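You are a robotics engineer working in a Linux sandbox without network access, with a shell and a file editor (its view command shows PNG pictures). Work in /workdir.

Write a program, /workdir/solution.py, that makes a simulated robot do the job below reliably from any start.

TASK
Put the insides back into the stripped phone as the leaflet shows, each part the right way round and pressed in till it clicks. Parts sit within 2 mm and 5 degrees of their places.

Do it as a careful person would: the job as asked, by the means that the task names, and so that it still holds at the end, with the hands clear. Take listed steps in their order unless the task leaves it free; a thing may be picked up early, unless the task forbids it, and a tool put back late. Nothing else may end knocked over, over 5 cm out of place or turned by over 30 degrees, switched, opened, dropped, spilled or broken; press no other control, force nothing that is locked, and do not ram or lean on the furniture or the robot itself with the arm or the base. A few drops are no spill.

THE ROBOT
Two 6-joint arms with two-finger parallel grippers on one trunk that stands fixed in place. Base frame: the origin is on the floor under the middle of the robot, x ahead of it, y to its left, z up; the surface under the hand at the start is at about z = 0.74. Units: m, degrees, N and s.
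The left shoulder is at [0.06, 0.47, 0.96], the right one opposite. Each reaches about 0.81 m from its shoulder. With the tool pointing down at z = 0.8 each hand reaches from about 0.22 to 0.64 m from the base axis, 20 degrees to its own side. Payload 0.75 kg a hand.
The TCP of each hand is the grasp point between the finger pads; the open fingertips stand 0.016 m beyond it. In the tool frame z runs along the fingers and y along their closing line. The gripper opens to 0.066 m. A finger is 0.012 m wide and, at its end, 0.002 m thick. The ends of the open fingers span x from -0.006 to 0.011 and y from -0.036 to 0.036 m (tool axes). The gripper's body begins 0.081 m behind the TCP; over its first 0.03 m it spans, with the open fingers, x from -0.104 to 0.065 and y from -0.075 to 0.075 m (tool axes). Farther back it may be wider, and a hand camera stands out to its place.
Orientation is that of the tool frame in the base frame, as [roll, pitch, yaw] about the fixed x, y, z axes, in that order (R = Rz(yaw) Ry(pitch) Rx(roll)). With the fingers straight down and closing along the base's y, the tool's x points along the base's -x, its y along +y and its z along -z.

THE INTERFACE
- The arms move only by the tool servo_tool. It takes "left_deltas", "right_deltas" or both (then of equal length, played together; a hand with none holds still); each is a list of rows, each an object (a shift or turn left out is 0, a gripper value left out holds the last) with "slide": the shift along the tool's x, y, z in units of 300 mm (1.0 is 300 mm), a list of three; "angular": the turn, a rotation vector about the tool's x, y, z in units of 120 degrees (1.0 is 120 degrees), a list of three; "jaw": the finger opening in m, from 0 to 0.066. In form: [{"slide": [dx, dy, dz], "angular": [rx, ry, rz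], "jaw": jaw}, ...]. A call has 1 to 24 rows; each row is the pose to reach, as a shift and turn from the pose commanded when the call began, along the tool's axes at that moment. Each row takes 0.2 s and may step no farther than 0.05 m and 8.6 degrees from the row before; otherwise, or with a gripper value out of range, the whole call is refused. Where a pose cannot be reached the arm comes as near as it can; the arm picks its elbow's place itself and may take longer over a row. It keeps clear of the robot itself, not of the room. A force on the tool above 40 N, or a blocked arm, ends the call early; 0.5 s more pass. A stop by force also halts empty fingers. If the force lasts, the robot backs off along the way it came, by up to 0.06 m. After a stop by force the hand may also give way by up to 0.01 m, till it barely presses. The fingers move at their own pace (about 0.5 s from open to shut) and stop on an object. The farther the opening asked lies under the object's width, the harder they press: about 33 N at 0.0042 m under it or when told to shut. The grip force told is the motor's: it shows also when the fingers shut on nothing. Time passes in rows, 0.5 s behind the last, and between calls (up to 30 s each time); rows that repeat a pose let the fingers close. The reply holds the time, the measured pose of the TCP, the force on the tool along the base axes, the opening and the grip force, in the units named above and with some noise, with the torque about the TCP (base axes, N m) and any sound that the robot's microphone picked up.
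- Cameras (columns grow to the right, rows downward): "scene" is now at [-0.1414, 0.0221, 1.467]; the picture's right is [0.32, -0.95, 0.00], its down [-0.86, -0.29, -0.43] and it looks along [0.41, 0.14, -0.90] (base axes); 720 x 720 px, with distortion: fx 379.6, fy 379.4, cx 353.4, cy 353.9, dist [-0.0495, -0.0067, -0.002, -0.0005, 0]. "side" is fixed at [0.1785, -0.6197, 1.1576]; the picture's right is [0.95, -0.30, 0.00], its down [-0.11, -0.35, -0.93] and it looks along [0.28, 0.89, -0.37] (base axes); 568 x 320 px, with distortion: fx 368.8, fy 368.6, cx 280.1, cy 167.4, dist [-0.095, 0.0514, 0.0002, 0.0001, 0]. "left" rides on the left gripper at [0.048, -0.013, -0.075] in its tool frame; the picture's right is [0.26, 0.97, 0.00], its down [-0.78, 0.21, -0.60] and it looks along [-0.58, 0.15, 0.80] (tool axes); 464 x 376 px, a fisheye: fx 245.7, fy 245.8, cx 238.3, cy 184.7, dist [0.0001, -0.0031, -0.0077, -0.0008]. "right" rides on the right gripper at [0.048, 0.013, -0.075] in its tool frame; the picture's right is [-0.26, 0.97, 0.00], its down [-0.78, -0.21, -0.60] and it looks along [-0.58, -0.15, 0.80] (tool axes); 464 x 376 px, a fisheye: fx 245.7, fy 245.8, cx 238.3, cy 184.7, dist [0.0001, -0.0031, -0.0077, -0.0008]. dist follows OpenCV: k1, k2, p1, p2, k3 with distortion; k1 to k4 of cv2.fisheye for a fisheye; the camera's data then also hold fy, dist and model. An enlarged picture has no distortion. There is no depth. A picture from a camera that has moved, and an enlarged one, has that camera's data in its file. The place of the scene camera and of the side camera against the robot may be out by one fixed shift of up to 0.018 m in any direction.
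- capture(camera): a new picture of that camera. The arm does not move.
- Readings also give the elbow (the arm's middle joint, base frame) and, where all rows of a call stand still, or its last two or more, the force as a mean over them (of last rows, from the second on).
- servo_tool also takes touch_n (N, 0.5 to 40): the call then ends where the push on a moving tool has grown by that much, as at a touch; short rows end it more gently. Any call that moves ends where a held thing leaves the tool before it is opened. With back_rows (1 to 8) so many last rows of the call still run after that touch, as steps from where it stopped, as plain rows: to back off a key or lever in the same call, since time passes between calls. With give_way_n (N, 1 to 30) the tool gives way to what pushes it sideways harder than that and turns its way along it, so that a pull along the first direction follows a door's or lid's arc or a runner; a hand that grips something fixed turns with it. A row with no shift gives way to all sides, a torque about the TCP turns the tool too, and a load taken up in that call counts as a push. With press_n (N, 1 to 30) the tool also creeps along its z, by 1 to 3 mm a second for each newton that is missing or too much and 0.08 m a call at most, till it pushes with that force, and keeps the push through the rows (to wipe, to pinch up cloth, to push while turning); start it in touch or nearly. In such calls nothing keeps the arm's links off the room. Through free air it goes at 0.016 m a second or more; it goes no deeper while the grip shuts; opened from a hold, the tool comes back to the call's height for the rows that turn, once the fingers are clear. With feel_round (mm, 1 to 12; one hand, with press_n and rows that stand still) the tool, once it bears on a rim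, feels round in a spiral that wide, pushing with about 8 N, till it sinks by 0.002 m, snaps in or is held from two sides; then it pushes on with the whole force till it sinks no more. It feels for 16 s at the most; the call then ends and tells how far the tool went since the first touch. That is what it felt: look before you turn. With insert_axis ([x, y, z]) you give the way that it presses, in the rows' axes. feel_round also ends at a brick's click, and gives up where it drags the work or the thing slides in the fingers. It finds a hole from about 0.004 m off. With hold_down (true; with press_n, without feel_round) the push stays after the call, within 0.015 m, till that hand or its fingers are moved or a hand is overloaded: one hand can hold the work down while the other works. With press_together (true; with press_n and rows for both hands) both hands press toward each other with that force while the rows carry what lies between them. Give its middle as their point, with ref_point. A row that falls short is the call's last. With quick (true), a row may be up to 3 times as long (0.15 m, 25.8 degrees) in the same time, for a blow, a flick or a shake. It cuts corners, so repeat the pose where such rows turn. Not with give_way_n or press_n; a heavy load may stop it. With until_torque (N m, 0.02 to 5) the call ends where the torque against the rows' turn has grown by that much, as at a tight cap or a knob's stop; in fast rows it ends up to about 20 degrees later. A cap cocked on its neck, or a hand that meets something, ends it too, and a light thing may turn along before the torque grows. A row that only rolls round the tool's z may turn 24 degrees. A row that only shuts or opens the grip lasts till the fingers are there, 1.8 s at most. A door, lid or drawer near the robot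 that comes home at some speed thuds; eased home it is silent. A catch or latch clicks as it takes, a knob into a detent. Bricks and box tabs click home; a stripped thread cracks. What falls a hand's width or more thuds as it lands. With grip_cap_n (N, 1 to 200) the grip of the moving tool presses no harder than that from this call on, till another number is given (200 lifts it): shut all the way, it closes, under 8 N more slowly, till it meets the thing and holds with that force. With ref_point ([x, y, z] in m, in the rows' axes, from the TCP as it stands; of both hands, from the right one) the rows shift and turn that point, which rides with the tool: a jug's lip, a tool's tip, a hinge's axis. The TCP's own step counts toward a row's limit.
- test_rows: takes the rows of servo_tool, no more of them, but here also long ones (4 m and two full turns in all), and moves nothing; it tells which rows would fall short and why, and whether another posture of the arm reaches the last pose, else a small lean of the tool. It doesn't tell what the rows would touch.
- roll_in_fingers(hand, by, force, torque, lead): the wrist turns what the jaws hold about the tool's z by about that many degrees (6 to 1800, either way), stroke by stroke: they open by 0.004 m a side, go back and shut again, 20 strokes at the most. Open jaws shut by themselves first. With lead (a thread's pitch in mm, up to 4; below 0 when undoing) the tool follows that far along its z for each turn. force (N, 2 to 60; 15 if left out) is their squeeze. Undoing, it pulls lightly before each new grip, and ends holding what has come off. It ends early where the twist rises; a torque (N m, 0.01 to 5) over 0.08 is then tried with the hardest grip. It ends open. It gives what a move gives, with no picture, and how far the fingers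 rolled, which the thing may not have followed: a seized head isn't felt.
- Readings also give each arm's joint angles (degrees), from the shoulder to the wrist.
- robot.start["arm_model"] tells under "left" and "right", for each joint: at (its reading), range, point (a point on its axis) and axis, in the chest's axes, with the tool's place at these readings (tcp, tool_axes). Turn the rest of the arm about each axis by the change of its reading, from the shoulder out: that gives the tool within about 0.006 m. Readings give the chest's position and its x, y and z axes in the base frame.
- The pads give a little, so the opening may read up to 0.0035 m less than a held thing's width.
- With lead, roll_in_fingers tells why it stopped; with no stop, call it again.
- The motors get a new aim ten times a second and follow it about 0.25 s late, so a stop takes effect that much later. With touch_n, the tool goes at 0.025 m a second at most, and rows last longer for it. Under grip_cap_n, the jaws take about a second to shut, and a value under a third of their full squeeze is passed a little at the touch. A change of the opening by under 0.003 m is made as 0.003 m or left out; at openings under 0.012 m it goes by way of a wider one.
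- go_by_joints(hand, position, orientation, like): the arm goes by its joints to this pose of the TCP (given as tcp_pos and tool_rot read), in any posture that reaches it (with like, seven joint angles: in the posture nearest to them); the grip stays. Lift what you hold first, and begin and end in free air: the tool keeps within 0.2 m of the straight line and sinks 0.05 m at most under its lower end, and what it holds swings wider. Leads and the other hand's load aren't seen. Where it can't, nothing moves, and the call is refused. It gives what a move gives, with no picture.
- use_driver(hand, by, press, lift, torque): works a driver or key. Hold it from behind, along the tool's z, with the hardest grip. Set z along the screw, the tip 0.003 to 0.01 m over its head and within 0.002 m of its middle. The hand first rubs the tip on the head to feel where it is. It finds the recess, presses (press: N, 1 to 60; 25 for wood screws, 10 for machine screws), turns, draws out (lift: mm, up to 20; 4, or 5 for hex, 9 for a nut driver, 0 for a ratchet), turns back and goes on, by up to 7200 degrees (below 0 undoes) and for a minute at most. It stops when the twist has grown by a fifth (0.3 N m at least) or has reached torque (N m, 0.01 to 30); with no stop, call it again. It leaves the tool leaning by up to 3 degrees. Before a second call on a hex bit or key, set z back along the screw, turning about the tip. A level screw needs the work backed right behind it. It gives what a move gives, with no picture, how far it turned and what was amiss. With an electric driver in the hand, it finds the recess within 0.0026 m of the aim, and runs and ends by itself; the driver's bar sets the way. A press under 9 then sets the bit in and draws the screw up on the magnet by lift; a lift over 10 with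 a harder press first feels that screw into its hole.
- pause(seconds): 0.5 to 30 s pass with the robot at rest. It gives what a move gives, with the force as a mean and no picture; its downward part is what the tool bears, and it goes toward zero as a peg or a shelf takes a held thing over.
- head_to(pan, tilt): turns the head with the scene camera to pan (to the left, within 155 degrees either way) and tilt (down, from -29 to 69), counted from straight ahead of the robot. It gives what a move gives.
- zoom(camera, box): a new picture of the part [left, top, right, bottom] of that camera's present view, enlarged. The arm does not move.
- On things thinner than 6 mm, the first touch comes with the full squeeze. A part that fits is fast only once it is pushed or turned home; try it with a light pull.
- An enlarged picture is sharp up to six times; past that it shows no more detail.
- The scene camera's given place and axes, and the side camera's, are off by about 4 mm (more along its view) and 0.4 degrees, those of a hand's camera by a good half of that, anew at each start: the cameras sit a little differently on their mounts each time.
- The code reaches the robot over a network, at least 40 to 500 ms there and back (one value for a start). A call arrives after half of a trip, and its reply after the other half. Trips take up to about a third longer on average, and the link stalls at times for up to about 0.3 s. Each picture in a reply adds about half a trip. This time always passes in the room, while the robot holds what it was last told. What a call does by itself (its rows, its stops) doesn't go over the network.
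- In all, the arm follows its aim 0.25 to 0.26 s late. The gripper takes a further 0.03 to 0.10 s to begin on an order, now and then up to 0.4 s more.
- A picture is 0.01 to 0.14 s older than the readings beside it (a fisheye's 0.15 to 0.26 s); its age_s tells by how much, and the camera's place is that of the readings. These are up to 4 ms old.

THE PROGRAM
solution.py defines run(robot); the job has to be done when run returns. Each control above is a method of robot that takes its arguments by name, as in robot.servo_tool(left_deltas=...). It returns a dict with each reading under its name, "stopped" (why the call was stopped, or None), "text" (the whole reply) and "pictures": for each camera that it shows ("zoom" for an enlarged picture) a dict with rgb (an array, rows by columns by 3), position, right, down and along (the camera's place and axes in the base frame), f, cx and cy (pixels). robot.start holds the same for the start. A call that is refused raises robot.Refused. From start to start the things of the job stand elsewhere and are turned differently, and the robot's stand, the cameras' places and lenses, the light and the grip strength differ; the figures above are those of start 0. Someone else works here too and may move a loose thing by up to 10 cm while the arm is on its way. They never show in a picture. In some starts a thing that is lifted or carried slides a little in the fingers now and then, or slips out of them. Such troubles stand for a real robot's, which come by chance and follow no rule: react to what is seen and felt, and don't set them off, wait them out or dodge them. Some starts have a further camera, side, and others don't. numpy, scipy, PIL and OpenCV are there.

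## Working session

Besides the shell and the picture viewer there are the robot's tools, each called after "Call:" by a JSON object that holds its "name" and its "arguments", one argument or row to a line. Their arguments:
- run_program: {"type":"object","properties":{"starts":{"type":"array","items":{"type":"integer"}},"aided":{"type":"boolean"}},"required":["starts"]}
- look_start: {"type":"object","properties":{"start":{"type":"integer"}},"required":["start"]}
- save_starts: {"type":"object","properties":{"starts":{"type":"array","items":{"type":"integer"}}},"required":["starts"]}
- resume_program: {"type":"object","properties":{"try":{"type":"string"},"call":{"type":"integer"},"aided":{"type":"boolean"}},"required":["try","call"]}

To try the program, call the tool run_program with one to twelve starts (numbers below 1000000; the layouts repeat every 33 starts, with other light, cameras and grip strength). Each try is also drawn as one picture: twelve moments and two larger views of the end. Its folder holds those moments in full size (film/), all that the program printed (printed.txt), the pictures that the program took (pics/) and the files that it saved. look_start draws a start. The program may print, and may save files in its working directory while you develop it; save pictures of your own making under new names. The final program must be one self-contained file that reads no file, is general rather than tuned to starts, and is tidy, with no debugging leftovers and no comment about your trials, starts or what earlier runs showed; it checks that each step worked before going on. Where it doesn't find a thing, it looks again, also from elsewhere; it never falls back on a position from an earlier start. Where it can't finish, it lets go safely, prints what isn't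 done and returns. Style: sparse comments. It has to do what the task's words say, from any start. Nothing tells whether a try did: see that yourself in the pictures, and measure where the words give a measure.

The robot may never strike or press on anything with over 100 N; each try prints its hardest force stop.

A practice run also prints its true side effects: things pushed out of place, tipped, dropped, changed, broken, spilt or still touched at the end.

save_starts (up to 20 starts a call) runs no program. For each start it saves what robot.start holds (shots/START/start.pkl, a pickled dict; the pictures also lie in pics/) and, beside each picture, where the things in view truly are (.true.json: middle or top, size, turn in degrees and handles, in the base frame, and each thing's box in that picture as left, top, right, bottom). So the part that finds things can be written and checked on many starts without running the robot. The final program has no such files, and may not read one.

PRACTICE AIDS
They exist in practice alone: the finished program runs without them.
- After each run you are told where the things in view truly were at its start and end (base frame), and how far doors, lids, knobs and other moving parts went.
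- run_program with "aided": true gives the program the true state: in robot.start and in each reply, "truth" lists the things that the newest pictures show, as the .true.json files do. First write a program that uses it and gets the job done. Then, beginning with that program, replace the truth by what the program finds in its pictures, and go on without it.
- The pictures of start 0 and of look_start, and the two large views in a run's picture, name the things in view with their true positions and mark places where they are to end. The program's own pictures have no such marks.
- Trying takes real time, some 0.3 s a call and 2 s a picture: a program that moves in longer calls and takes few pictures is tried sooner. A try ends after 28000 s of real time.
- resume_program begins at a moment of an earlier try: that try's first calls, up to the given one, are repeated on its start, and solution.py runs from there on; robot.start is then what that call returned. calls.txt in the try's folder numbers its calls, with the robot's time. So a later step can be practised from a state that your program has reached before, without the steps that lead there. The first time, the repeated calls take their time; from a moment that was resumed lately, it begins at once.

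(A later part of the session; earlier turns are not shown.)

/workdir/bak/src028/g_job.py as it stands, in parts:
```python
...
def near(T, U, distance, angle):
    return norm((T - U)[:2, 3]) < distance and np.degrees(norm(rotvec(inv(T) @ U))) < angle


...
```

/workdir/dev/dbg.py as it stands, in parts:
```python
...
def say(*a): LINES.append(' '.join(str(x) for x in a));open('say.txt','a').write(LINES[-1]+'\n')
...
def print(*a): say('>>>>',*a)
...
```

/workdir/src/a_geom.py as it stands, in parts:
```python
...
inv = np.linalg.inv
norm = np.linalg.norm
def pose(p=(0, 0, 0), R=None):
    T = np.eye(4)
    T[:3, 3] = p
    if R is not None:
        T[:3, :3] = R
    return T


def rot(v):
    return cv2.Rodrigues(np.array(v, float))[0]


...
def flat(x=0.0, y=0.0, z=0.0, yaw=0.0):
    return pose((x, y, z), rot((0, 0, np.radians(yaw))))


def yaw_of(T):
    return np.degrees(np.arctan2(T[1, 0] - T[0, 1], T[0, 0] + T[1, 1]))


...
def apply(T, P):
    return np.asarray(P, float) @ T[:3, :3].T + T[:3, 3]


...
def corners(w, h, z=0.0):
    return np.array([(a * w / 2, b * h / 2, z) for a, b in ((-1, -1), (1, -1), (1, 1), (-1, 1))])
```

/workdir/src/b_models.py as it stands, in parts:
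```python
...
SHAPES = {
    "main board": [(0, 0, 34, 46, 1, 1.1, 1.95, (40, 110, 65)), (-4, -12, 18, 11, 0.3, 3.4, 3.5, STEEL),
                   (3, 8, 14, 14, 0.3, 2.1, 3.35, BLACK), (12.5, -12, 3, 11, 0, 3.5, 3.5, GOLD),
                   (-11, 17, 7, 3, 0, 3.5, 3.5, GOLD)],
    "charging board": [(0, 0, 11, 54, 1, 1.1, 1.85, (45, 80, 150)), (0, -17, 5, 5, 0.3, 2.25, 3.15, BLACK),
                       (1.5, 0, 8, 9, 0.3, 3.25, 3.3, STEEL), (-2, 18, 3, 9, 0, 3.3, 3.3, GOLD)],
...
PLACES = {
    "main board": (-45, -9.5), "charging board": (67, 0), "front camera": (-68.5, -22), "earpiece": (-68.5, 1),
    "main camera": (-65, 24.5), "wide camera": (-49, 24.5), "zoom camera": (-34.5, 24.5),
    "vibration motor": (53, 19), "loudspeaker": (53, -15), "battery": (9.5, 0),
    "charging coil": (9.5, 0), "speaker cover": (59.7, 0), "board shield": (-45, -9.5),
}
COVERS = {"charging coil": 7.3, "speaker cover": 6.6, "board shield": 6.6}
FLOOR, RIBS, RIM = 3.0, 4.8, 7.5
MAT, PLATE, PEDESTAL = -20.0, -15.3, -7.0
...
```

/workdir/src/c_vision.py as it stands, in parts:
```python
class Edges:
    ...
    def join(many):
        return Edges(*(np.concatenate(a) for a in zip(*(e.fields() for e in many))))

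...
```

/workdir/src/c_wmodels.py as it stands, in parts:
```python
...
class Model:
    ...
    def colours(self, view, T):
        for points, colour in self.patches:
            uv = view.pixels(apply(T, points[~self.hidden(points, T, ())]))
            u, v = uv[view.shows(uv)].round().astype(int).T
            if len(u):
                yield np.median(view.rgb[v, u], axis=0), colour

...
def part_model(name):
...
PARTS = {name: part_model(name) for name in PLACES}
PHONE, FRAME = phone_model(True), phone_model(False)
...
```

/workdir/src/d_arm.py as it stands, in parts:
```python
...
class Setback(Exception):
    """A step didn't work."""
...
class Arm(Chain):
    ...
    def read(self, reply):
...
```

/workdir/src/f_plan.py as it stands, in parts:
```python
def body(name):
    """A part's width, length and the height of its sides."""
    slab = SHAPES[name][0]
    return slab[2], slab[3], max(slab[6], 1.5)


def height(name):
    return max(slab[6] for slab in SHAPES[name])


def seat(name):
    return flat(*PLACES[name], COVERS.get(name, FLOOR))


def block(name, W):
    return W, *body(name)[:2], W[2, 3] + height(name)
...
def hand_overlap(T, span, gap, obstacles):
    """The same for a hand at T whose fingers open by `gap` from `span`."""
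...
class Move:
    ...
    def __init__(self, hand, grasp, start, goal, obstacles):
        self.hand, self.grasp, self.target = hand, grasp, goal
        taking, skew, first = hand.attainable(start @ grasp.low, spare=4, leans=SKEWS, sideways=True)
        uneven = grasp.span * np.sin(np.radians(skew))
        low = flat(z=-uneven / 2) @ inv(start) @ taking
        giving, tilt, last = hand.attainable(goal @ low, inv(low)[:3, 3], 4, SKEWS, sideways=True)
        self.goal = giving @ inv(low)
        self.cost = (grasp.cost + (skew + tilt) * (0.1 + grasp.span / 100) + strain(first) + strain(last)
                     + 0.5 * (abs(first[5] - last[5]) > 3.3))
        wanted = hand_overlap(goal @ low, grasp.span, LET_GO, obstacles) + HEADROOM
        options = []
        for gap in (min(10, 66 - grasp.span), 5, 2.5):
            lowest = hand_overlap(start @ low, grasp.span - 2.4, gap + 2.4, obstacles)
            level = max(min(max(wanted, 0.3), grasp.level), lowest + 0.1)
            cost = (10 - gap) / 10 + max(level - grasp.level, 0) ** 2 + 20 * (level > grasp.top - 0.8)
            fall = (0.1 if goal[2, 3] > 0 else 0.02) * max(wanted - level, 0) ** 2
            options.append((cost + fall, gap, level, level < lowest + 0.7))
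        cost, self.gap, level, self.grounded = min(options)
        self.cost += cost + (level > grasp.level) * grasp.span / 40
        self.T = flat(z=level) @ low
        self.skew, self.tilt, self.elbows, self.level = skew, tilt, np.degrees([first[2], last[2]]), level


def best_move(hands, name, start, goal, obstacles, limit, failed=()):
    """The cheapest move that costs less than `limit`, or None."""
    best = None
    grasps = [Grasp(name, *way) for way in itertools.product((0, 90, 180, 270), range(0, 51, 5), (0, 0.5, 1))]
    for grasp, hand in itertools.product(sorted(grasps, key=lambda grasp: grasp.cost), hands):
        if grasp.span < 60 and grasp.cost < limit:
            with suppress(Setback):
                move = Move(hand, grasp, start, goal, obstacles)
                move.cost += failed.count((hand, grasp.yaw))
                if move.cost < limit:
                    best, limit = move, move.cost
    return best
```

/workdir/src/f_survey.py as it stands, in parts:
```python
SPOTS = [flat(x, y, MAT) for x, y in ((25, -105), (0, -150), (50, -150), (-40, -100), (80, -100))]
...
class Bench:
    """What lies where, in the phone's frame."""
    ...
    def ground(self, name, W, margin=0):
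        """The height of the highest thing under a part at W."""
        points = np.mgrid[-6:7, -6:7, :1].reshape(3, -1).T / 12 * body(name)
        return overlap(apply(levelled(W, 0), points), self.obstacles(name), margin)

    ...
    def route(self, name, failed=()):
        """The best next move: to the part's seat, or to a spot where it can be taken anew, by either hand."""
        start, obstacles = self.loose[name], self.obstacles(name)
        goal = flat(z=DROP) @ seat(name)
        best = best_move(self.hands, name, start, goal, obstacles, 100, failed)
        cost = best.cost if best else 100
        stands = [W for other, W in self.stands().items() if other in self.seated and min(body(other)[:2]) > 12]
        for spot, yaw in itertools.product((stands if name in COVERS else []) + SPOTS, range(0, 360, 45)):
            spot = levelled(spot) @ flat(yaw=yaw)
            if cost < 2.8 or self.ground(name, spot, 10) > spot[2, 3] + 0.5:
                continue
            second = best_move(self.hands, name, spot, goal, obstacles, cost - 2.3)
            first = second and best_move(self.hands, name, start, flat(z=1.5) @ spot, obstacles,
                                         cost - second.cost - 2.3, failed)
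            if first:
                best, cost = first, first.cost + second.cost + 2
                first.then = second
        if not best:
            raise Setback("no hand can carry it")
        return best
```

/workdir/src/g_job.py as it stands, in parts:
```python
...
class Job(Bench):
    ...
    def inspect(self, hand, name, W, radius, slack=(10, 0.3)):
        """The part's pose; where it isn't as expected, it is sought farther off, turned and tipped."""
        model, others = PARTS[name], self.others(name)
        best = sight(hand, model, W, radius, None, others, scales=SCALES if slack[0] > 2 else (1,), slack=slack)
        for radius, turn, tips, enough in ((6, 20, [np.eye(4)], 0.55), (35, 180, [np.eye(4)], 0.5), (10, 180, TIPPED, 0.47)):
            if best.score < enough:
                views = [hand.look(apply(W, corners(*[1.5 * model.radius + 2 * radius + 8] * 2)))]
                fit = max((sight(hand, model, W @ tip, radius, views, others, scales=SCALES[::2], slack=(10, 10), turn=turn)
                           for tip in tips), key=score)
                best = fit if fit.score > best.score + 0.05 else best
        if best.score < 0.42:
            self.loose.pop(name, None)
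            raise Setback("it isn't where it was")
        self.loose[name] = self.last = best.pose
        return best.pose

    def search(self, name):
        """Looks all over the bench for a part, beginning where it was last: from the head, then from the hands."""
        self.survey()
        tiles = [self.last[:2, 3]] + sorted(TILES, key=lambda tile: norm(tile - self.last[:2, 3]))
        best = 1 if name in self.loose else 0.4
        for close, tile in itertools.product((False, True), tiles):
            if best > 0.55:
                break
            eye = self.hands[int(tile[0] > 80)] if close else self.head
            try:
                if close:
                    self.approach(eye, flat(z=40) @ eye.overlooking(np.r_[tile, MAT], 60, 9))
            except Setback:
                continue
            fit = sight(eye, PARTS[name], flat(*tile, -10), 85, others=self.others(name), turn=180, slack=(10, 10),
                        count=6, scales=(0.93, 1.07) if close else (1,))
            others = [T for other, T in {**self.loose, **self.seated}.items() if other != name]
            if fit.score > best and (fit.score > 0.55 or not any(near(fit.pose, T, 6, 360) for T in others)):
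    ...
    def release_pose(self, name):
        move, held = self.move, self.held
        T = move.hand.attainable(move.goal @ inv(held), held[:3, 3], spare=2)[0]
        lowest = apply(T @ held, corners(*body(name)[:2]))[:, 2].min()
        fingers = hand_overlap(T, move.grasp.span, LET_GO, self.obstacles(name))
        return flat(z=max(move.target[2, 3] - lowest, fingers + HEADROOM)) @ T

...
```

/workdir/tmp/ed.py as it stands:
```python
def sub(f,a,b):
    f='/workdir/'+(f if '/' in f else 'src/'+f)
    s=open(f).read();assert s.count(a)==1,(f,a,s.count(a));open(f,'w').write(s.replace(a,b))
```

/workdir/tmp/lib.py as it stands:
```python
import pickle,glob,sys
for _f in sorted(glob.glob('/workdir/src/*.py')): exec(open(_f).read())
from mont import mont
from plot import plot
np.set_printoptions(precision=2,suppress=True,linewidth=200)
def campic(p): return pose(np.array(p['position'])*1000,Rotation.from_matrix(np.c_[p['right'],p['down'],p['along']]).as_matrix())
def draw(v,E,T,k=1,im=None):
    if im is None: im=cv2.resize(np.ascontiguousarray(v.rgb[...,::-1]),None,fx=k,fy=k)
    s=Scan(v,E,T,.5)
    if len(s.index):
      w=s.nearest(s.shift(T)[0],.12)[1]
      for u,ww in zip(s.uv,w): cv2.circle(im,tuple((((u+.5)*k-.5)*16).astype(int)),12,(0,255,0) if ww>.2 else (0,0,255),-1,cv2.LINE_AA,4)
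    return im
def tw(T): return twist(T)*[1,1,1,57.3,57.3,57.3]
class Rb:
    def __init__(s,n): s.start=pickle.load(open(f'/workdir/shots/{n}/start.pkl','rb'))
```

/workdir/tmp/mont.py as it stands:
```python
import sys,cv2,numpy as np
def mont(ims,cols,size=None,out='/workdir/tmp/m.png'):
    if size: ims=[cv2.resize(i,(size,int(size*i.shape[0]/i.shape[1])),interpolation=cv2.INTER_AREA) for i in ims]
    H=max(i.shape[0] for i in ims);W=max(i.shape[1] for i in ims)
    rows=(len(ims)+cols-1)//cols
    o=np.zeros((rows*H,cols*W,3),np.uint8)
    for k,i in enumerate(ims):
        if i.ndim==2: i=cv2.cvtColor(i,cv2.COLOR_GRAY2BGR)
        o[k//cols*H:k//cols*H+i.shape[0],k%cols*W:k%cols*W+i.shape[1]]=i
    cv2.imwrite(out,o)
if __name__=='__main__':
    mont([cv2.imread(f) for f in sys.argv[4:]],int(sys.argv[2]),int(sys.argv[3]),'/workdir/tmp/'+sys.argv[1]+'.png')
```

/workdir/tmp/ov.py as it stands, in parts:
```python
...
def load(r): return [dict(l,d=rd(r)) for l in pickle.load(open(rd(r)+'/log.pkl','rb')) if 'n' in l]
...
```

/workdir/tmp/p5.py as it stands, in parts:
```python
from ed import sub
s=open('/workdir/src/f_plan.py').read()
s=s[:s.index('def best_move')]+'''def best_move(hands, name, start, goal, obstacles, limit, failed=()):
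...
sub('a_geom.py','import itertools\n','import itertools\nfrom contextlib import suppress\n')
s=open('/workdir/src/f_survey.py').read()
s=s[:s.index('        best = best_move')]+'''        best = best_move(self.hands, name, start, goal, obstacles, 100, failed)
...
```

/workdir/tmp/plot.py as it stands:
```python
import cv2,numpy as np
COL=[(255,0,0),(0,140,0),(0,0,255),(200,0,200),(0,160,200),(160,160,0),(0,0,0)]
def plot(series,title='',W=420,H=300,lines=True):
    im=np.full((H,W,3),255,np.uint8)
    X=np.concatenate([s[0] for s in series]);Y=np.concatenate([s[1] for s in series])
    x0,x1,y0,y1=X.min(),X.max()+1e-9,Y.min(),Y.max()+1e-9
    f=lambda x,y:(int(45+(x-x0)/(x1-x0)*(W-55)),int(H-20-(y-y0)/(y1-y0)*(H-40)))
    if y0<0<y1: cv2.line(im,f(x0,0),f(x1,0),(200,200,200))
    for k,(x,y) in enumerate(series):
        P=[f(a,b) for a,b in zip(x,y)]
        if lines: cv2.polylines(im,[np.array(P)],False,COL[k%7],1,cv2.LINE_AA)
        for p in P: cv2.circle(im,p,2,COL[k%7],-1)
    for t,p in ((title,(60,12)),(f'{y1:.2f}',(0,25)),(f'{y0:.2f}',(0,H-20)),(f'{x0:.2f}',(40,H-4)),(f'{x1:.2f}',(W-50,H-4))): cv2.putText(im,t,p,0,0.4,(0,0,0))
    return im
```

View /workdir/tmp/m.png

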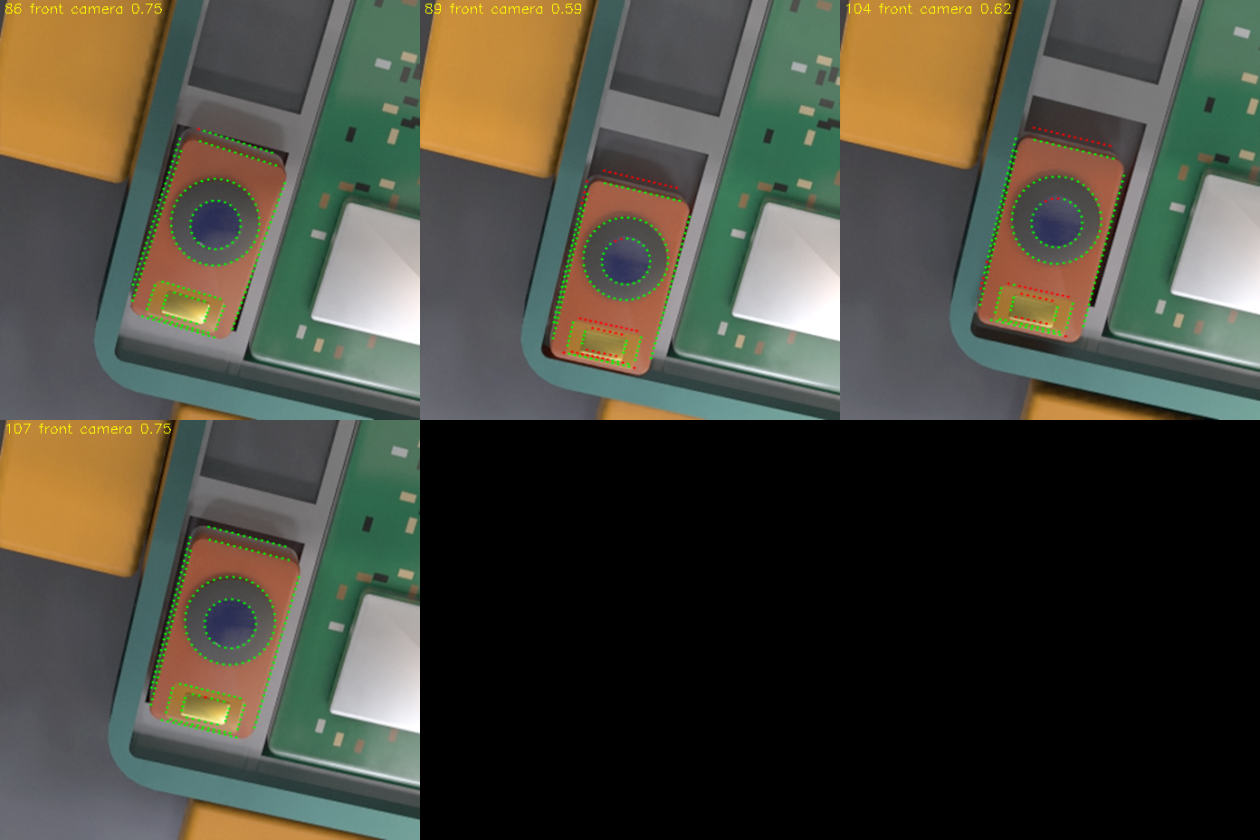

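```bash
cd /workdir && for f in runs/0{27,28,36,52}*/say.txt; do awk -v f=$(dirname $f | cut -d/ -f2) '/## PICK/{p=$0} /grip/{g=$0} /left the tool/{print f, substr(p,9,60), "|", g, "|", $2,$3}' $f; done | sed 's/  */ /g'; cd tmp; cat > yw.py <<'E'
from lib import *
import pickle,glob,re,sys
rows=[]
for d in sorted(glob.glob(f'../runs/{sys.argv[1]}*')):
    L={}
    for e in pickle.load(open(d+'/log.pkl','rb')):
        if e['name'] in PLACES: L.setdefault(e['n'],e)
    seq=None;out=[]
    for l in open(d+'/say.txt'):
        if 'PRESS' in l: seq=[];out.append(seq)
        if '## PICK' in l: seq=None
        if seq is None: continue
        m=re.match(r' +v(\d+)',l)
        if m and int(m[1]) in L and L[int(m[1])]['radius']==4:
            e=L[int(m[1])];o=inv(seat(e['name']))@e['U'];seq.append((e['name'],o[0,3],o[1,3],yaw_of(o)))
        if 'DRAG' in l: seq.append('D')
        if 'snap' in l: seq.append('S')
    for seq in out:
        v=[s for s in seq if type(s)==tuple]
        if v and (max(abs(s[3]) for s in v)>1.8 or 'D' in seq or len(v)>2): print(d[-2:],v[0][0][:9],' '.join(s if type(s)==str else '(%.1f %.1f %.1f)'%s[1:] for s in seq)[:150])
E
python3 yw.py 052
```

```text
027_start0 main board l yaw90 lean10 off0 h-0.2 gap10 cost0.0 to [-45. | grip 33.3 12.6 | call 25
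027_start0 main board l yaw90 lean10 off0 h-0.2 gap10 cost0.0 to [-45. | grip 33.3 12.6 | main board:
027_start0 vibration motor l yaw0 lean5 off0 h2.5 gap10 cost1.8 to [53. | grip 23.0 13.2 | call 641
027_start0 vibration motor l yaw0 lean5 off0 h2.5 gap10 cost1.8 to [53. | grip 23.0 13.2 | vibration motor:
027_start3 speaker cover l yaw180 lean10 off3 h-0.7 gap10 cost0.0 to [6 | grip 55.2 12.7 | call 1292
028_start40 speaker cover l yaw-90 lean15 off10 h-0.0 gap10 cost1.1 to [ | grip 24.2 14.0 | call 1400
028_start40 speaker cover l yaw-90 lean15 off10 h-0.0 gap10 cost1.1 to [ | grip 24.2 14.0 | speaker cover:
028_start62 board shield l yaw90 lean10 off0 h0.7 gap10 cost2.6 to [-45. | grip 31.2 13.5 | call 1046
028_start62 board shield l yaw90 lean10 off0 h0.7 gap10 cost2.6 to [-45. | grip 31.2 13.5 | board shield:
036_start55 battery r yaw0 lean25 sk10 ti0 off26 h2.3 gap2 G cost14.4 to | grip 56.5 16.0 | call 1519
036_start63 loudspeaker l yaw180 lean35 sk0 ti0 off0 h0.6 gap10 cost2.5 | grip 33.2 12.6 | call 1064
036_start63 loudspeaker l yaw180 lean35 sk0 ti0 off0 h0.6 gap10 cost2.5 | grip 33.2 12.6 | loudspeaker: stopped
67 charging  (-0.0 -0.3 -1.4) (0.4 -0.2 -0.7) D (-0.1 0.3 0.4) S (-0.1 0.0 -0.3)
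67 zoom came (0.2 0.2 -0.1) S (0.1 -0.1 -2.0)
73 earpiece (0.0 2.7 -0.1) D S (-0.0 -0.0 2.6)
82 earpiece (0.1 -0.1 -2.3) S (-0.0 -0.0 -1.3)
82 main came (0.3 0.2 2.0) S (0.1 0.0 0.9)
93 front cam (-0.2 0.1 -3.3) D (-0.2 -3.3 0.4) D (-0.3 -3.2 0.5) D (-0.1 -3.0 0.7) D (-0.8 -2.6 1.1) D (-0.7 -2.3 0.7) D (-0.7 -2.3 0.6) D (0.1 -0.3 -0.8) S
```

```bash
cd /workdir && for r in 027_start0 027_start3 028_start40 028_start62 036_start55 036_start63; do echo "== $r"; grep -B3 -A2 '!!.*left the tool' runs/$r/say.txt | sed 's/  */ /g;s/\[ /[/g;s/ \]/]/g;s/; the comm[a-z ]*//' | cut -c1-120; done
```

```text
== 027_start0
 grip 33.3 12.6
 held [-0.46 -0.13 -0. -0.61 0.03 -0.07]
 v13 l phone r35 s0.80 [-2.16 3.42 -0.52 0.28 0.27 0.15]
 !! call 25 t 38.9 [] stopped (left hand): the held thing left the tool18.9
>>>> main board: stopped (left hand): the held thing left the tool
 v14 h long r340 s0.96 [-224.99 -4. 1.93 0.1 0.11 0.84]
--
 v185 l phone r35 s0.87 [0.69 -3.04 3.16 0.18 0.01 0.5]
 v186 l vibrat r2 s0.85 [0.37 -0.36 -0. -0. 0.23 -0.04]
 v187 l frame r2 s0.98 [-0.44 0.81 0.15 -1.04 -0.04 0.13]
 !! call 641 t 662.3 [] stopped (left hand): the held thing left the tool10.2
>>>> vibration motor: stopped (left hand): the held thing left the tool
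 v189 h long r340 s0.96 [-225.01 -4.02 1.94 0.1 0.11 0.84]
== 027_start3
 feel [47.55 -152.04 -15.71]
 v361 l speake r2 s0.74 [0.26 0.32 -0.01 -0.04 -0.56 0.05]
 settle 25 [0.02 0.2 -0.72 0.1 0.58 0.06]
 !! call 1292 t 1314.8 [] stopped in row 2 (left hand): the held thing left the tool; 30.1
 grip 30.1 0.1
>>>> speaker cover: the grip missed
== 028_start40
 feel [50.01 -155.12 -17.84]
 v306 l speake r2 s0.83 [-0.14 0.41 -0.04 0.33 0.44 0.06]
 grip 24.2 14.0
 !! call 1400 t 1565.6 [] stopped (left hand): the held thing left the tool5.8
>>>> speaker cover: stopped (left hand): the held thing left the tool
## PICK speaker cover l yaw-90 lean15 off10 h-0.4 gap10 cost0.8 to [60. 0. 8.8] t 1567.5 real 1245
== 028_start62
 feel [19.25 -124.59 -18.41]
 v285 l board r2 s0.74 [-0.15 0.06 -0.02 -0.41 -0.54 -0.06]
 grip 31.2 13.5
 !! call 1046 t 1398.1 [] stopped (left hand): the held thing left the tool16.3
>>>> board shield: stopped (left hand): the held thing left the tool
## PICK board shield l yaw0 lean10 off0 h0.2 gap10 cost1.7 to [-45. -9.5 8.8] t 1400.2 real 1132
== 036_start55
 v260 r batter r2 s0.58 [-0.01 -0.02 -0.02 0.04 0.02 -0.03]
 v261 r batter r2 s0.58 [-0. -0. -0.02 -0.02 0.04 0.02]
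 v262 r batter r2 s0.58 [-0. 0.02 -0.02 0.01 0.03 -0.01]
 !! call 1519 t 1435.1 [] stopped in row 2 (right hand): the held thing left the tool; 30.6
 grip 30.6 0.0
 == released [0.36 0.61 -1.5 0. 0. -0.5] call 1522
== 036_start63
 grip 33.2 12.6
 held [0.99 0.32 0.38 -0.3 0.47 -0.88] call 1059
 v208 l phone r8 s0.79 [0.06 -0.55 0.53 0.49 -0.16 -0.15]
 !! call 1064 t 1065.3 [] stopped (left hand): the held thing left the tool19.2
>>>> loudspeaker: stopped (left hand): the held thing left the tool
 v209 h long r340 s0.96 [-221.57 -11.41 -1.97 -0.15 -0.09 0.15]
```

```bash
cd /workdir && cat src/c_vision.py src/c_wmodels.py; cat tmp/ov.py tmp/ov2.py | head -50
```

```text
class Edges:
    """Points along a model's edges, with the colour step expected from inside to outside.

    `side` is 1 where a point shows only if the wall over it faces the camera, -1 where it shows only
    if the wall under it faces away, and 0 where it always shows.
    """

    def __init__(self, point, along, out, step, side):
        self.point, self.along, self.out, self.step, self.side = point, along, out, step, side

    def fields(self):
        return self.point, self.along, self.out, self.step, self.side

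    def __len__(self):
        return len(self.point)

    def __getitem__(self, keep):
        return Edges(*(a[keep] for a in self.fields()))

    def moved(self, T):
        R = T[:3, :3]
        return Edges(apply(T, self.point), self.along @ R.T, self.out @ R.T, self.step, self.side)

    @staticmethod
    def join(many):
        return Edges(*(np.concatenate(a) for a in zip(*(e.fields() for e in many))))

    @staticmethod
    def round(slab, z, spacing, step=(0, 0, 0), side=0):
        x, y, w, h, r = slab[:5]
        if r >= w / 2:
            n = max(12, int(np.pi * round(w) / spacing))
            a = np.arange(n) * 2 * np.pi / n
            out = np.c_[np.cos(a), np.sin(a), 0 * a]
            point = out * w / 2
        else:
            point, out = [], []
            for nx, ny in ((1, 0), (0, 1), (-1, 0), (0, -1)):
                length = (h if nx else w) - 2 * max(r, 0.3)
                n = max(2, int(round(length) / spacing))
                for t in ((np.arange(n) + 0.5) / n - 0.5) * length:
                    point.append((nx * w / 2 - ny * t, ny * h / 2 + nx * t, 0))
                    out.append((nx, ny, 0))
            point, out = np.array(point), np.array(out, float)
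        return Edges(point + (x, y, z), np.cross((0, 0, 1), out), out,
                     np.tile(np.array(step, float), (len(out), 1)), np.full(len(out), side))


def tint(change):
    """A relative change of colour, with its brightness, which gloss and shade upset, counting less."""
    return change - 0.7 * change.mean(-1, keepdims=True)


def hidden_by(box, T, points, eye):
    """Which points the box (low corner, high corner) at pose T hides from the eye."""
    back = inv(T)
    p = apply(back, points)
    d = apply(back, eye) - p
    d[np.abs(d) < 1e-9] = 1e-9
    a, b = (np.array(box[0]) - p) / d, (np.array(box[1]) - p) / d
    near, far = np.minimum(a, b).max(1), np.maximum(a, b).min(1)
    return (near < far) & (far > 0)


class View:
    """An enlarged, undistorted picture; `free` marks the pixels that no finger covers."""

    def __init__(self, picture):
        self.rgb = np.asarray(picture["rgb"])
        self.f, self.centre = picture["f"], np.array([picture["cx"], picture["cy"]])
        self.image = cv2.GaussianBlur(self.rgb.astype(np.float32), (0, 0), 0.7)
        self.free = np.ones(self.rgb.shape[:2], np.uint8)

    def pixels(self, P):
        return self.f * P[..., :2] / np.maximum(P[..., 2:], 1.0) + self.centre

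    def cover(self, P, margin):
        hull = cv2.convexHull(np.clip(self.pixels(P), -2e4, 2e4).round().astype(np.int32))
        cv2.fillConvexPoly(self.free, hull, 0)
        cv2.polylines(self.free, [hull], True, 0, 2 * int(margin) + 1)

    def shows(self, uv):
        rows, cols = self.free.shape
        u, v = uv.round().astype(int).T
        inside = (u > 3) & (v > 3) & (u < cols - 4) & (v < rows - 4)
        return inside & (self.free[np.clip(v, 0, rows - 1), np.clip(u, 0, cols - 1)] > 0)


class Scan:
    """The picture's colour steps across each visible edge point, within `reach` mm of it."""

    def __init__(self, view, edges, T, reach):
        P = apply(T, edges.point)
        keep = view.shows(view.pixels(P)) & (P[:, 2] > 10)
        keep &= edges.side * ((edges.out @ T[:3, :3].T) * P).sum(1) <= 0
        self.view, self.index, self.edges = view, np.flatnonzero(keep), edges[keep]
        if not len(self.index):
            return
        e = self.edges.moved(T)
        self.uv = view.pixels(e.point)
        t = view.pixels(e.point + 0.1 * e.along) - self.uv
        t /= norm(t, axis=1, keepdims=True) + 1e-12
        n = t[:, ::-1] * (1, -1)
        self.normal = n * np.sign(((view.pixels(e.point + 0.1 * e.out) - self.uv) * n).sum(1))[:, None]
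        self.scale = view.f / np.median(e.point[:, 2])
        self.half = int(reach * self.scale) + 3
        across = np.arange(-self.half - 1, self.half + 2)
        grid = self.uv[:, None] + self.normal[:, None] * across[None, :, None]
        colour = sum(cv2.remap(view.image, (grid + k * t[:, None]).astype(np.float32), None, cv2.INTER_CUBIC,
                               borderMode=cv2.BORDER_REPLICATE) for k in (-1.6, 0, 1.6)) / 3
        slope = (colour[:, 2:] - colour[:, :-2]) / 2
        size = norm(slope, axis=2)
        change = tint(slope / (colour[:, 1:-1] + 25))
        agrees = (change * e.step[:, None]).sum(2) >= 0.1 * norm(change, axis=2) * norm(e.step, axis=1)[:, None]
        agrees &= view.shows(grid[:, 1:-1].reshape(-1, 2)).reshape(size.shape)
        a, b, c = size[:, :-2], size[:, 1:-1], size[:, 2:]
        peak = np.where((b > a) & (b >= c) & agrees[:, 1:-1] & (b > 1.5), b, 0)
        best = np.argsort(-peak, axis=1)[:, :6]
        offset = across[2:-2] + np.clip(0.5 * (a - c) / np.minimum(a - 2 * b + c, -1e-6), -0.5, 0.5)
        self.offset = np.take_along_axis(offset, best, 1)
        strength = np.take_along_axis(peak, best, 1)
        self.strength = strength ** 2 / (strength ** 2 + 25) * (strength / (strength[:, :1] + 1e-6)) ** 0.5

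    def shift(self, T):
        """How far each point has moved across its edge (px) at pose T, and the Jacobian of that."""
        P = apply(T, self.edges.point)
        g = np.c_[self.normal, -(self.normal * P[:, :2]).sum(1) / P[:, 2]] * (self.view.f / P[:, 2:]) @ T[:3, :3]
        return ((self.view.pixels(P) - self.uv) * self.normal).sum(1), np.c_[g, np.cross(self.edges.point, g)]

    def nearest(self, shift, sigma):
        gap = self.offset - shift[:, None]
        weight = self.strength * np.exp(-0.5 * (gap / max(sigma * self.scale, 0.8)) ** 2)
        k = weight.argmax(1)[:, None]
        return np.take_along_axis(gap, k, 1)[:, 0], np.take_along_axis(weight, k, 1)[:, 0]


class Fit:
    """The pose of an edge model in the camera.

    `slack` says how far (mm, degrees) it may be expected to lie from T along its own axes.
    """

    def __init__(self, views, edges, T, reach, slack):
        prior, hold = T, np.diag(np.r_[slack[:3], np.radians(slack[3:])] ** -2.0)
        self.T, self.quality, self.info = T, 0.0, 0 * hold
        while True:
            scans = [s for s in (Scan(v, edges, T, reach) for v in views) if len(s.index)]
            if not scans:
                return
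            last = reach <= 0.5
            for sigma in np.geomspace(reach / 2, 0.07 if last else reach / 7, 6):
                info, pull = hold.copy(), hold @ twist(inv(T) @ prior)
                for scan in scans:
                    shift, J = scan.shift(T)
                    gap, weight = scan.nearest(shift, sigma)
                    weight /= (0.7 + 0.08 * scan.scale) ** 2 + 4 * ((sigma - 0.07) * scan.scale) ** 2
                    info += J.T @ (J * weight[:, None])
                    pull += J.T @ (gap * weight)
                T = T @ untwist(np.linalg.solve(info, pull))
            if last:
                break
            reach = max(reach / 2.5, 0.5)
        weight = np.concatenate([scan.nearest(scan.shift(T)[0], 0.12)[1] for scan in scans])
        self.T, self.quality, self.info = T, np.tanh(3 * weight).sum() / (len(weight) + 10), info - hold


def candidates(view, edges, T, radius, turn, cell, scales, count):
    """Likely poses of a model in the camera, within `radius` mm of T in its plane.

    `turn` is a list of turns to try, or the widest turn, in degrees.
    """
    level, eye = np.median(edges.point[:, 2]), inv(T)[:3, 3]
    size = int(1.25 * norm(edges.point[:, :2], axis=1).max() / cell) + 4
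    half = size + int(radius / cell) + 1
    K = np.array([[view.f, 0, view.centre[0]], [0, view.f, view.centre[1]], [0, 0, 1]])
    H = K @ np.c_[cell * T[:3, :2], apply(T, (-half * cell, -half * cell, level))]
    blurred = cv2.GaussianBlur(view.image, (0, 0), 0.4 * cell * view.f / norm(eye))
    top, free = (cv2.warpPerspective(a, H, (2 * half + 1,) * 2, flags=cv2.WARP_INVERSE_MAP | cv2.INTER_LINEAR)
                 for a in (blurred, view.free))
    slope = cv2.Sobel(top, -1, 1, 0) + 1j * cv2.Sobel(top, -1, 0, 1)
    slope = tint(slope / (top + 25))
    slope *= cv2.erode(free, np.ones((5, 5)))[..., None] / np.hypot(norm(slope, axis=2, keepdims=True), 0.25)
    doubled = np.dstack([slope, (slope ** 2).sum(2)]).astype(np.complex64)
    planes = [cv2.GaussianBlur(a, (0, 0), 0.6) for a in (doubled.real, doubled.imag)]
    stride = np.degrees(2.4 / size)
    if np.isscalar(turn):
        turn = stride * np.arange(-round(turn / stride), round(turn / stride) + 1)
    found = []
    for yaw in turn:
        e = edges.moved(flat(yaw=yaw))
        e = e[e.side * (e.out * (e.point - eye)).sum(1) <= 0]
        at = e.point + (eye - e.point) * ((level - e.point[:, 2]) / (eye[2] - e.point[:, 2]))[:, None]
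        out = e.out[:, :1] + 1j * e.out[:, 1:2]
        value = np.c_[e.step / (norm(e.step, axis=1, keepdims=True) + 1e-9) * out, out ** 2]
        for scale in scales:
            stencil = np.zeros((2 * size + 1, 2 * size + 1, 4), np.complex64)
            u, v = np.clip(np.round(at[:, :2] * scale / cell).astype(int) + size, 0, 2 * size).T
            np.add.at(stencil, (v, u), value / len(e))
            match = sum(cv2.matchTemplate(a, b.copy(), cv2.TM_CCORR)
                        for a, b in zip(planes, (stencil.real, stencil.imag)))
            v, u = np.nonzero(match == cv2.dilate(match, np.ones((5, 5))))
            for k in np.argsort(-match[v, u])[:count]:
                found.append((match[v[k], u[k]], *(np.array([u[k], v[k]]) + size - half) * cell, yaw, scale))
    best = []
    for c in sorted(found, reverse=True):
        if len(best) < count and all(np.hypot(c[1] - b[1], c[2] - b[2]) > 3 * cell or abs(wrap(c[3] - b[3])) > 3 * stride
                                     for b in best):
            best.append(c)
    poses = [T @ flat(x, y, level, yaw) for _, x, y, yaw, _ in best]
    return [pose(P[:3, 3] / b[4], P[:3, :3]) @ flat(z=-level) for P, b in zip(poses, best)]


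def score(fit):
    return fit.score


class Model:
    """A thing's edges, the boxes (low corner, high corner) that it fills, and its patches of colour."""

    def __init__(self, edges, boxes=(), patches=()):
        self.edges, self.boxes, self.patches = Edges.join(edges), boxes, patches
        self.radius = norm(self.edges.point[:, :2], axis=1).max()

    def hidden(self, points, T, others):
        eye, hidden = inv(T)[:3, 3], np.zeros(len(points), bool)
        for model, at in [(self, T), *others]:
            for box in model.boxes:
                hidden |= hidden_by(box, inv(T) @ at, points, eye)
        return hidden

    def visible(self, T, others=()):
        return self.edges[~self.hidden(self.edges.point, T, others)]

    def colours(self, view, T):
        for points, colour in self.patches:
            uv = view.pixels(apply(T, points[~self.hidden(points, T, ())]))
            u, v = uv[view.shows(uv)].round().astype(int).T
            if len(u):
                yield np.median(view.rgb[v, u], axis=0), colour

    def likeness(self, view, T):
        """How well the patches' colours agree with the picture, whatever the light: from 0 to 1."""
        off = np.array([np.log((seen + 25) / np.add(colour, 25)) for seen, colour in self.colours(view, T)])
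        if len(off) < 2:
            return 0.5 if self.patches else 1.0
        off -= off.mean(0)
        off -= 0.5 * off.mean(1, keepdims=True)
        return 1 / (1 + (off ** 2).mean() / 0.06)

    def find(self, views, T, radius, turn=8, others=(), scales=(1.0,), slack=(10, 0.1), count=4):
        """The best fit within `radius` mm of T; `slack` is how loosely its height and tilt are held."""
        cell = max(self.radius / 40, 0.5, norm(T[:3, 3]) / views[0].f)
        starts = [(T, 0.5), (T, 1.2), (T, min(radius, 3))]
        if radius > 3:
            found = candidates(views[0], self.visible(T, others), T, radius, turn, cell, scales, count)
            starts = starts[1:2] + [(S, 2.4 * cell) for S in found]
        fits = [Fit(views, self.visible(S, others), S, reach, (10, 10, *slack, slack[1], 10)) for S, reach in starts]
        for fit in fits:
            fit.score = fit.quality * self.likeness(views[0], fit.T)
        return max(fits, key=score)


def outside(slab, points):
    """How far points lie outside a slab's outline."""
    r = min(slab[4], slab[2] / 2)
    d = np.abs(points[:, :2] - slab[:2]) - np.divide(slab[2:4], 2) + r
    return norm(np.maximum(d, 0), axis=1) + np.minimum(d.max(1), 0) - r


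def part_model(name):
    slabs = SHAPES[name]
    spacing = np.clip(max(slabs[0][2:4]) / 45, 0.5, 1)
    grid = np.mgrid[-8:9, -8:9, :1].reshape(3, -1).T / 18
    edges, boxes, patches = [], [], []
    for i, slab in enumerate(slabs):
        x, y, w, h, r, foot, top, colour = slab
        under = [s for s in slabs[:i] if np.all(2 * np.abs(np.subtract(s[:2], (x, y))) + (w, h) <= s[2:4])]
        step = tint(np.log(np.add(under[-1][7], 25) / np.add(colour, 25))) if under else (0, 0, 0)
        edges += [Edges.round(slab, foot, spacing, step, 1), Edges.round(slab, top, spacing, step, -1)]
        half = np.array([w, h]) / 2 - 0.3 * min(r, w / 2) - 0.05
        if top - foot > 0.5:
            edges.append(Edges.round(slab, top + (0.3 if top - foot > 2 else -0.2), spacing, side=1))
        if top - foot > 0.5 or i == 0:
            boxes.append(((*((x, y) - half), foot), (*((x, y) + half), top - 0.05)))
        points = grid * (w, h, 0) + (x, y, top)
        depth = np.min([-outside(slab, points)] + [outside(s, points) for s in slabs[i + 1:]], axis=0)
        if depth.max() > 0.9:
            patches.append((points[depth > min(0.6 * depth.max(), 1.5)], colour))
    return Model(edges, boxes, patches)


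def phone_model(holder):
    """The frame has a little play in its holder, so the holder helps only to find it."""
    edges = [Edges.round((*at, *np.add(SHAPES[name][0][2:4], 0.75), 0), RIBS, 1, (1, 1, 1))
             for name, at in PLACES.items() if name not in COVERS]
    edges += [Edges.round((0, 0, 147.86, 68.86, 4), z, 1, (-2, 1, 0), side) for z, side in ((RIM, 1), (RIBS, -1))]
    edges += [Edges.round((0, 0, 152, 74, 6), RIM, 1, (1, -1.3, 0))]
    if holder:
        edges += [Edges.round((0, 0, 189.5, 111.6, 6), -0.5, 3)]
        for a in (-1, 1):
            edges += [Edges.round((55 * a, 44.2 * b, 23.8, 11.4, 1), 5, 1, (-1, 0, 0.3)) for b in (-1, 1)]
            edges += [Edges.round((83 * a, 0, 11.8, 39.9, 1), 5, 1, (-1, 0, 0.3)),
                      Edges.round((107.4 * a, 0, 9.2, 9.2, 9), -14, 1, (-1, -1, -1))]
    return Model(edges, [((-75.9, -36.9, 0), (75.9, -34.6, 7.4)), ((-75.9, 34.6, 0), (75.9, 36.9, 7.4)),
                         ((-75.9, -36.9, 0), (-74.1, 36.9, 7.4)), ((74.1, -36.9, 0), (75.9, 36.9, 7.4)),
                         ((-94, -54, -20), (94, 54, -1))])


def finger(side, opening, up):
    """A finger's section at a height over its tip: inner near, inner far, outer far and outer near corner."""
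    inner, outer = opening / 2 - 0.09 + 0.097 * up, opening / 2 + 1.58 + 0.464 * up
    near, far = -5 - 0.185 * up, 5 + 0.353 * up
    return np.array([(near, inner, up), (far, inner, up), (far, outer, up), (near, outer, up)]) * (1, side, 1)


def finger_edges(opening):
    edges = []
    for s in (-1, 1):
        low, high, inward = finger(s, opening, 0), finger(s, opening, 22), (0, -s, 0.097)
        for a, b, out, side, n in ((low[3], high[3], (-1, s, 0), 0, 22), (low[0], low[3], (-1, 0, -1), 0, 3),
                                   (low[0], low[1], inward, 1, 16), (low[1], high[1], inward, 1, 22),
                                   (low[0], high[0], inward, -1, 22)):
            edges.append(Edges(np.linspace(a, b, n + 2)[1:-1], np.tile((b - a) / norm(b - a), (n, 1)),
                               np.tile(np.array(out, float), (n, 1)), np.ones((n, 3)), np.full(n, side)))
    return Edges.join(edges)


PARTS = {name: part_model(name) for name in PLACES}
PHONE, FRAME = phone_model(True), phone_model(False)
RESTS = [Model([Edges.round((0, 0, *size, 8), 0, 2.5, (-1, -1, -1))]) for size in REST_SIZES]
from lib import *
MOD={**PARTS,'phone':PHONE,'frame':FRAME,'long':RESTS[0],'short':RESTS[1]}
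def rd(r): return glob.glob(f'/workdir/runs/{r}*')[0]
def load(r): return [dict(l,d=rd(r)) for l in pickle.load(open(rd(r)+'/log.pkl','rb')) if 'n' in l]
def view(l):
    v=View(dict(rgb=cv2.imread(f"{l['d']}/v{l['n']:03d}.png")[...,::-1],f=l['f'],cx=l['c'][0],cy=l['c'][1]))
    if l['mount'] is not None:
        for side in (-1,1): v.cover(apply(inv(l['mount']),np.vstack([finger(side,l['w'],up) for up in (0,65)])),2+.003*v.f)
    return v
def oth(l): return [(MOD[n],T) for n,T in l['others']]
def grid(ims,cols,size,name='m'):
    ims=[cv2.resize(i,(size,size),interpolation=cv2.INTER_AREA) for i in ims];ims+=[0*ims[0]]*(-len(ims)%cols)
    cv2.imwrite(f'/workdir/tmp/{name}.png',np.vstack([np.hstack(ims[i:i+cols]) for i in range(0,len(ims),cols)]))
def pic(l,T=None,k=1):
    v=view(l);T=l['T'] if T is None else T;v.rgb=(255*(v.rgb/255)**.7).astype(np.uint8)
    im=draw(v,MOD[l['name']].visible(T,oth(l)),T,k);cv2.putText(im,f"{l['n']} {l['name']} {l['score']:.2f}",(4,14),0,.5,(0,255,255));return im
if __name__=='__main__':
    L={l['n']:l for l in load(sys.argv[1])};ns=list(map(int,sys.argv[2:]))
    grid([pic(L[n]) for n in ns],min(3,len(ns)),464)
from ov import *
ims=[]
for a in sys.argv[1:]:
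    r,ns=a.split(':');L={l['n']:l for l in load(r)};ims+=[pic(L[int(n)]) for n in ns.split(',')]
grid(ims,min(3,len(ims)),420)
```

```bash
cd /workdir
cd tmp && python3 - <<'E'
from ed import sub
import os;os.chdir('/workdir/tmp')
print(open('ed.py').read())
E
```

```text
def sub(f,a,b):
    f='/workdir/'+(f if '/' in f else 'src/'+f)
    s=open(f).read();assert s.count(a)==1,(f,a,s.count(a));open(f,'w').write(s.replace(a,b))
```

```bash
cd /workdir/tmp && python3 - <<'E'
from ed import sub
blk='''def body(name):
    """A part's width, length and the height of its sides."""
    slab = SHAPES[name][0]
    return slab[2], slab[3], max(slab[6], 1.5)


def height(name):
    return max(slab[6] for slab in SHAPES[name])


def seat(name):
    return flat(*PLACES[name], COVERS.get(name, FLOOR))


'''
sub('f_plan.py',blk,'')
open('../src/b_models.py','a').write('\n\n'+blk+'''def lowest(name, W):
    return min(apply(W, corners(*body(name)[:2], z))[:, 2].min() for z in (0, height(name)))
''')
sub('c_wmodels.py','''def phone_model(holder):''','''def overturned(name, roll, yaw):
    """Registers a part that lies on its back or on a side, with its top toward x, under a key of its own."""
    _, _, w, h, r, foot, top, colour = SHAPES[name][0]
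    T, key = pose(R=rot((0, np.radians(roll), 0))) @ flat(yaw=yaw), (name, roll, yaw)
    if roll == 180:
        T, slab = flat(z=height(name)) @ T, (w, h, r, height(name) - top, height(name) - foot)
    else:
        w, h = (h, w) if yaw % 180 else (w, h)
        T, slab = flat(-(foot + top) / 2, 0, w / 2) @ T, (top - foot + 0.5, h, 0.4, 0.25, w - 0.25)
    SHAPES[key] = [(0, 0, *slab, colour)]
    PARTS[key] = model = part_model(key)
    model.plain = True
    for points, shade in PARTS[name].patches:
        model.patches += [(apply(T, points), shade), (apply(T, points * (1, 1, 0) + (0, 0, foot - 0.3)), colour)]
    return key


def postures(name):
    """The keys of all the ways in which a part can lie."""
    sides = [yaw for yaw in (0, 90, 180, 270) if body(name)[yaw // 90 % 2] < 4 * height(name)]
    return [name, overturned(name, 180, 0), *[overturned(name, 90, yaw) for yaw in sides]]


def phone_model(holder):''')
sub('c_wmodels.py','PHONE, FRAME =','POSTURES = {name: postures(name) for name in PLACES}\nPHONE, FRAME =')
sub('c_vision.py','''        self.radius = norm(self.edges.point[:, :2], axis=1).max()
''','''        self.radius, self.plain = norm(self.edges.point[:, :2], axis=1).max(), False
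''')
sub('c_vision.py','''        off = np.array([np.log((seen + 25) / np.add(colour, 25)) for seen, colour in self.colours(view, T)])
        if len(off) < 2:
            return 0.5 if self.patches else 1.0
        off -= off.mean(0)
''','''        off = np.array([np.log((seen + 25) / np.add(colour, 25)) for seen, colour in self.colours(view, T)])
        if len(off) < 2 - self.plain:
            return 0.5 if self.patches else 1.0
        off -= off.mean(0) * (0.5 if self.plain else 1)
''')
sub('f_plan.py','''            lowest = hand_overlap(start @ low, grasp.span - 2.4, gap + 2.4, obstacles)
            level = max(min(max(wanted, 0.3), grasp.level), lowest + 0.1)''','''            least = hand_overlap(start @ low, grasp.span - 2.4, gap + 2.4, obstacles)
            level = max(min(max(wanted, 0.3), grasp.level), least + 0.1)''')
sub('f_plan.py','level < lowest + 0.7','level < least + 0.7')
sub('f_plan.py','limit, failed=()):','limit, failed=(), yaws=(0, 90, 180, 270)):')
sub('f_plan.py','itertools.product((0, 90, 180, 270), range','itertools.product(yaws, range')
sub('f_plan.py','if grasp.span < 60 and','if 8 < grasp.span < 60 and')
sub('f_plan.py','fall = (0.1 if goal[2, 3] > 0 else 0.02)','fall = (0.1 if lowest(grasp.name, goal) > 0 else 0.02)')
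sub('f_survey.py','''        if not best:
            raise Setback("no hand can carry it")
        return best
''','''        return best

    def righting(self, key, failed):
        """The best move that rolls an overturned part toward its feet, or else takes it to where there is room."""
        start, obstacles, best, cost = self.loose[key], self.obstacles(key), None, 100
        ways = [(0, 70, 0), (0, 50, 1)]
        if key[1] == 180:
            ways = [(side, 105, 0) for side in (0, 90, 180, 270)] + [(side, 82, 1) for *_, side in POSTURES[key[0]][2:]]
        ways += [(side, 0, 7) for side in (0, 90, 180, 270)]
        spots = [spot for spot in SPOTS if self.ground(key[0], spot, 10, obstacles) < MAT + 0.5]
        for (side, roll, toll), spot, yaw in itertools.product(ways, spots, range(0, 360, 45)):
            if cost - toll > 3.5 and (roll or not near(spot, start, 20, 360)):
                goal = spot @ flat(yaw=yaw) @ pose(R=rot((0, -np.radians(roll), 0))) @ flat(yaw=-side)
                goal = flat(z=MAT + 1.5 - lowest(key, goal)) @ goal
                move = best_move(self.hands, key, start, goal, obstacles, cost - toll, failed, [side])
                if move:
                    best, cost = move, move.cost + toll
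        return best
''')
sub('f_survey.py','''        spots = [spot for spot in SPOTS if self.ground(key[0], spot, 10, obstacles) < MAT + 0.5]''','''        spots = [spot for spot in SPOTS if self.ground(key, spot, 15) < MAT + 0.5]''')
sub('g_job.py','''        lowest = apply(T @ held, corners(*body(name)[:2]))[:, 2].min()
''','')
sub('g_job.py','move.target[2, 3] - lowest, fingers','lowest(name, move.target) - lowest(name, T @ held), fingers')
E
cat pl.py; cat lib.py | head -20
```

```text
from sv import *
import time
def bench(s,dx=0):
    B=Bench(Rb(s));P,A,C=layout(s)
    for h in (*B.hands,B.head): h.frame=flat(dx)@P
    B.loose=trueparts(s);B.rests={RESTS[0]:flat(z=-8.3)@inv(P)@A,RESTS[1]:flat(z=-8.3)@inv(P)@C}
    B.pedestals={n:(RESTS[v[4]],inv(B.rests[RESTS[v[4]]])@B.loose[n]) for n,v in K.items()}
    return B
def ms(m): return f'{m.hand.hand[0]}{yaw_of(m.T):.0f}/{m.grasp.lean}/o{m.grasp.offset:.0f}'+(f'/S{m.skew}' if m.skew else '')+(f'/T{m.tilt}' if m.tilt else '')+f'={m.cost:.0f}'+(f'>[{m.goal[2,3]:.0f}]'+ms(m.then) if hasattr(m,'then') else '')
if __name__=='__main__':
 for a in sys.argv[1:]:
    s,dx=map(int,(a+':0').split(':')[:2]);B=bench(s,dx);o='';t=time.time()
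    for n in PLACES:
        try:
            m=B.route(n)
            if m.cost>3 or hasattr(m,'then'): o+=f' {n[:2]}{n.split()[-1][:2]}:'+ms(m)
        except Setback: o+=f' {n}:NONE'
        del B.loose[n];B.seated[n]=seat(n)
    print(a,round(time.time()-t),o)
import pickle,glob,sys
for _f in sorted(glob.glob('/workdir/src/*.py')): exec(open(_f).read())
from mont import mont
from plot import plot
np.set_printoptions(precision=2,suppress=True,linewidth=200)
def campic(p): return pose(np.array(p['position'])*1000,Rotation.from_matrix(np.c_[p['right'],p['down'],p['along']]).as_matrix())
def draw(v,E,T,k=1,im=None):
    if im is None: im=cv2.resize(np.ascontiguousarray(v.rgb[...,::-1]),None,fx=k,fy=k)
    s=Scan(v,E,T,.5)
    if len(s.index):
      w=s.nearest(s.shift(T)[0],.12)[1]
      for u,ww in zip(s.uv,w): cv2.circle(im,tuple((((u+.5)*k-.5)*16).astype(int)),12,(0,255,0) if ww>.2 else (0,0,255),-1,cv2.LINE_AA,4)
    return im
def tw(T): return twist(T)*[1,1,1,57.3,57.3,57.3]
class Rb:
    def __init__(s,n): s.start=pickle.load(open(f'/workdir/shots/{n}/start.pkl','rb'))Traceback (most recent call last):
  File "<stdin>", line 46, in <module>
  File "/workdir/tmp/ed.py", line 3, in sub
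    s=open(f).read();assert s.count(a)==1,(f,a,s.count(a));open(f,'w').write(s.replace(a,b))
                            ^^^^^^^^^^^^^
AssertionError: ('/workdir/src/c_vision.py', '        self.radius = norm(self.edges.point[:, :2], axis=1).max()\n', 0)
```

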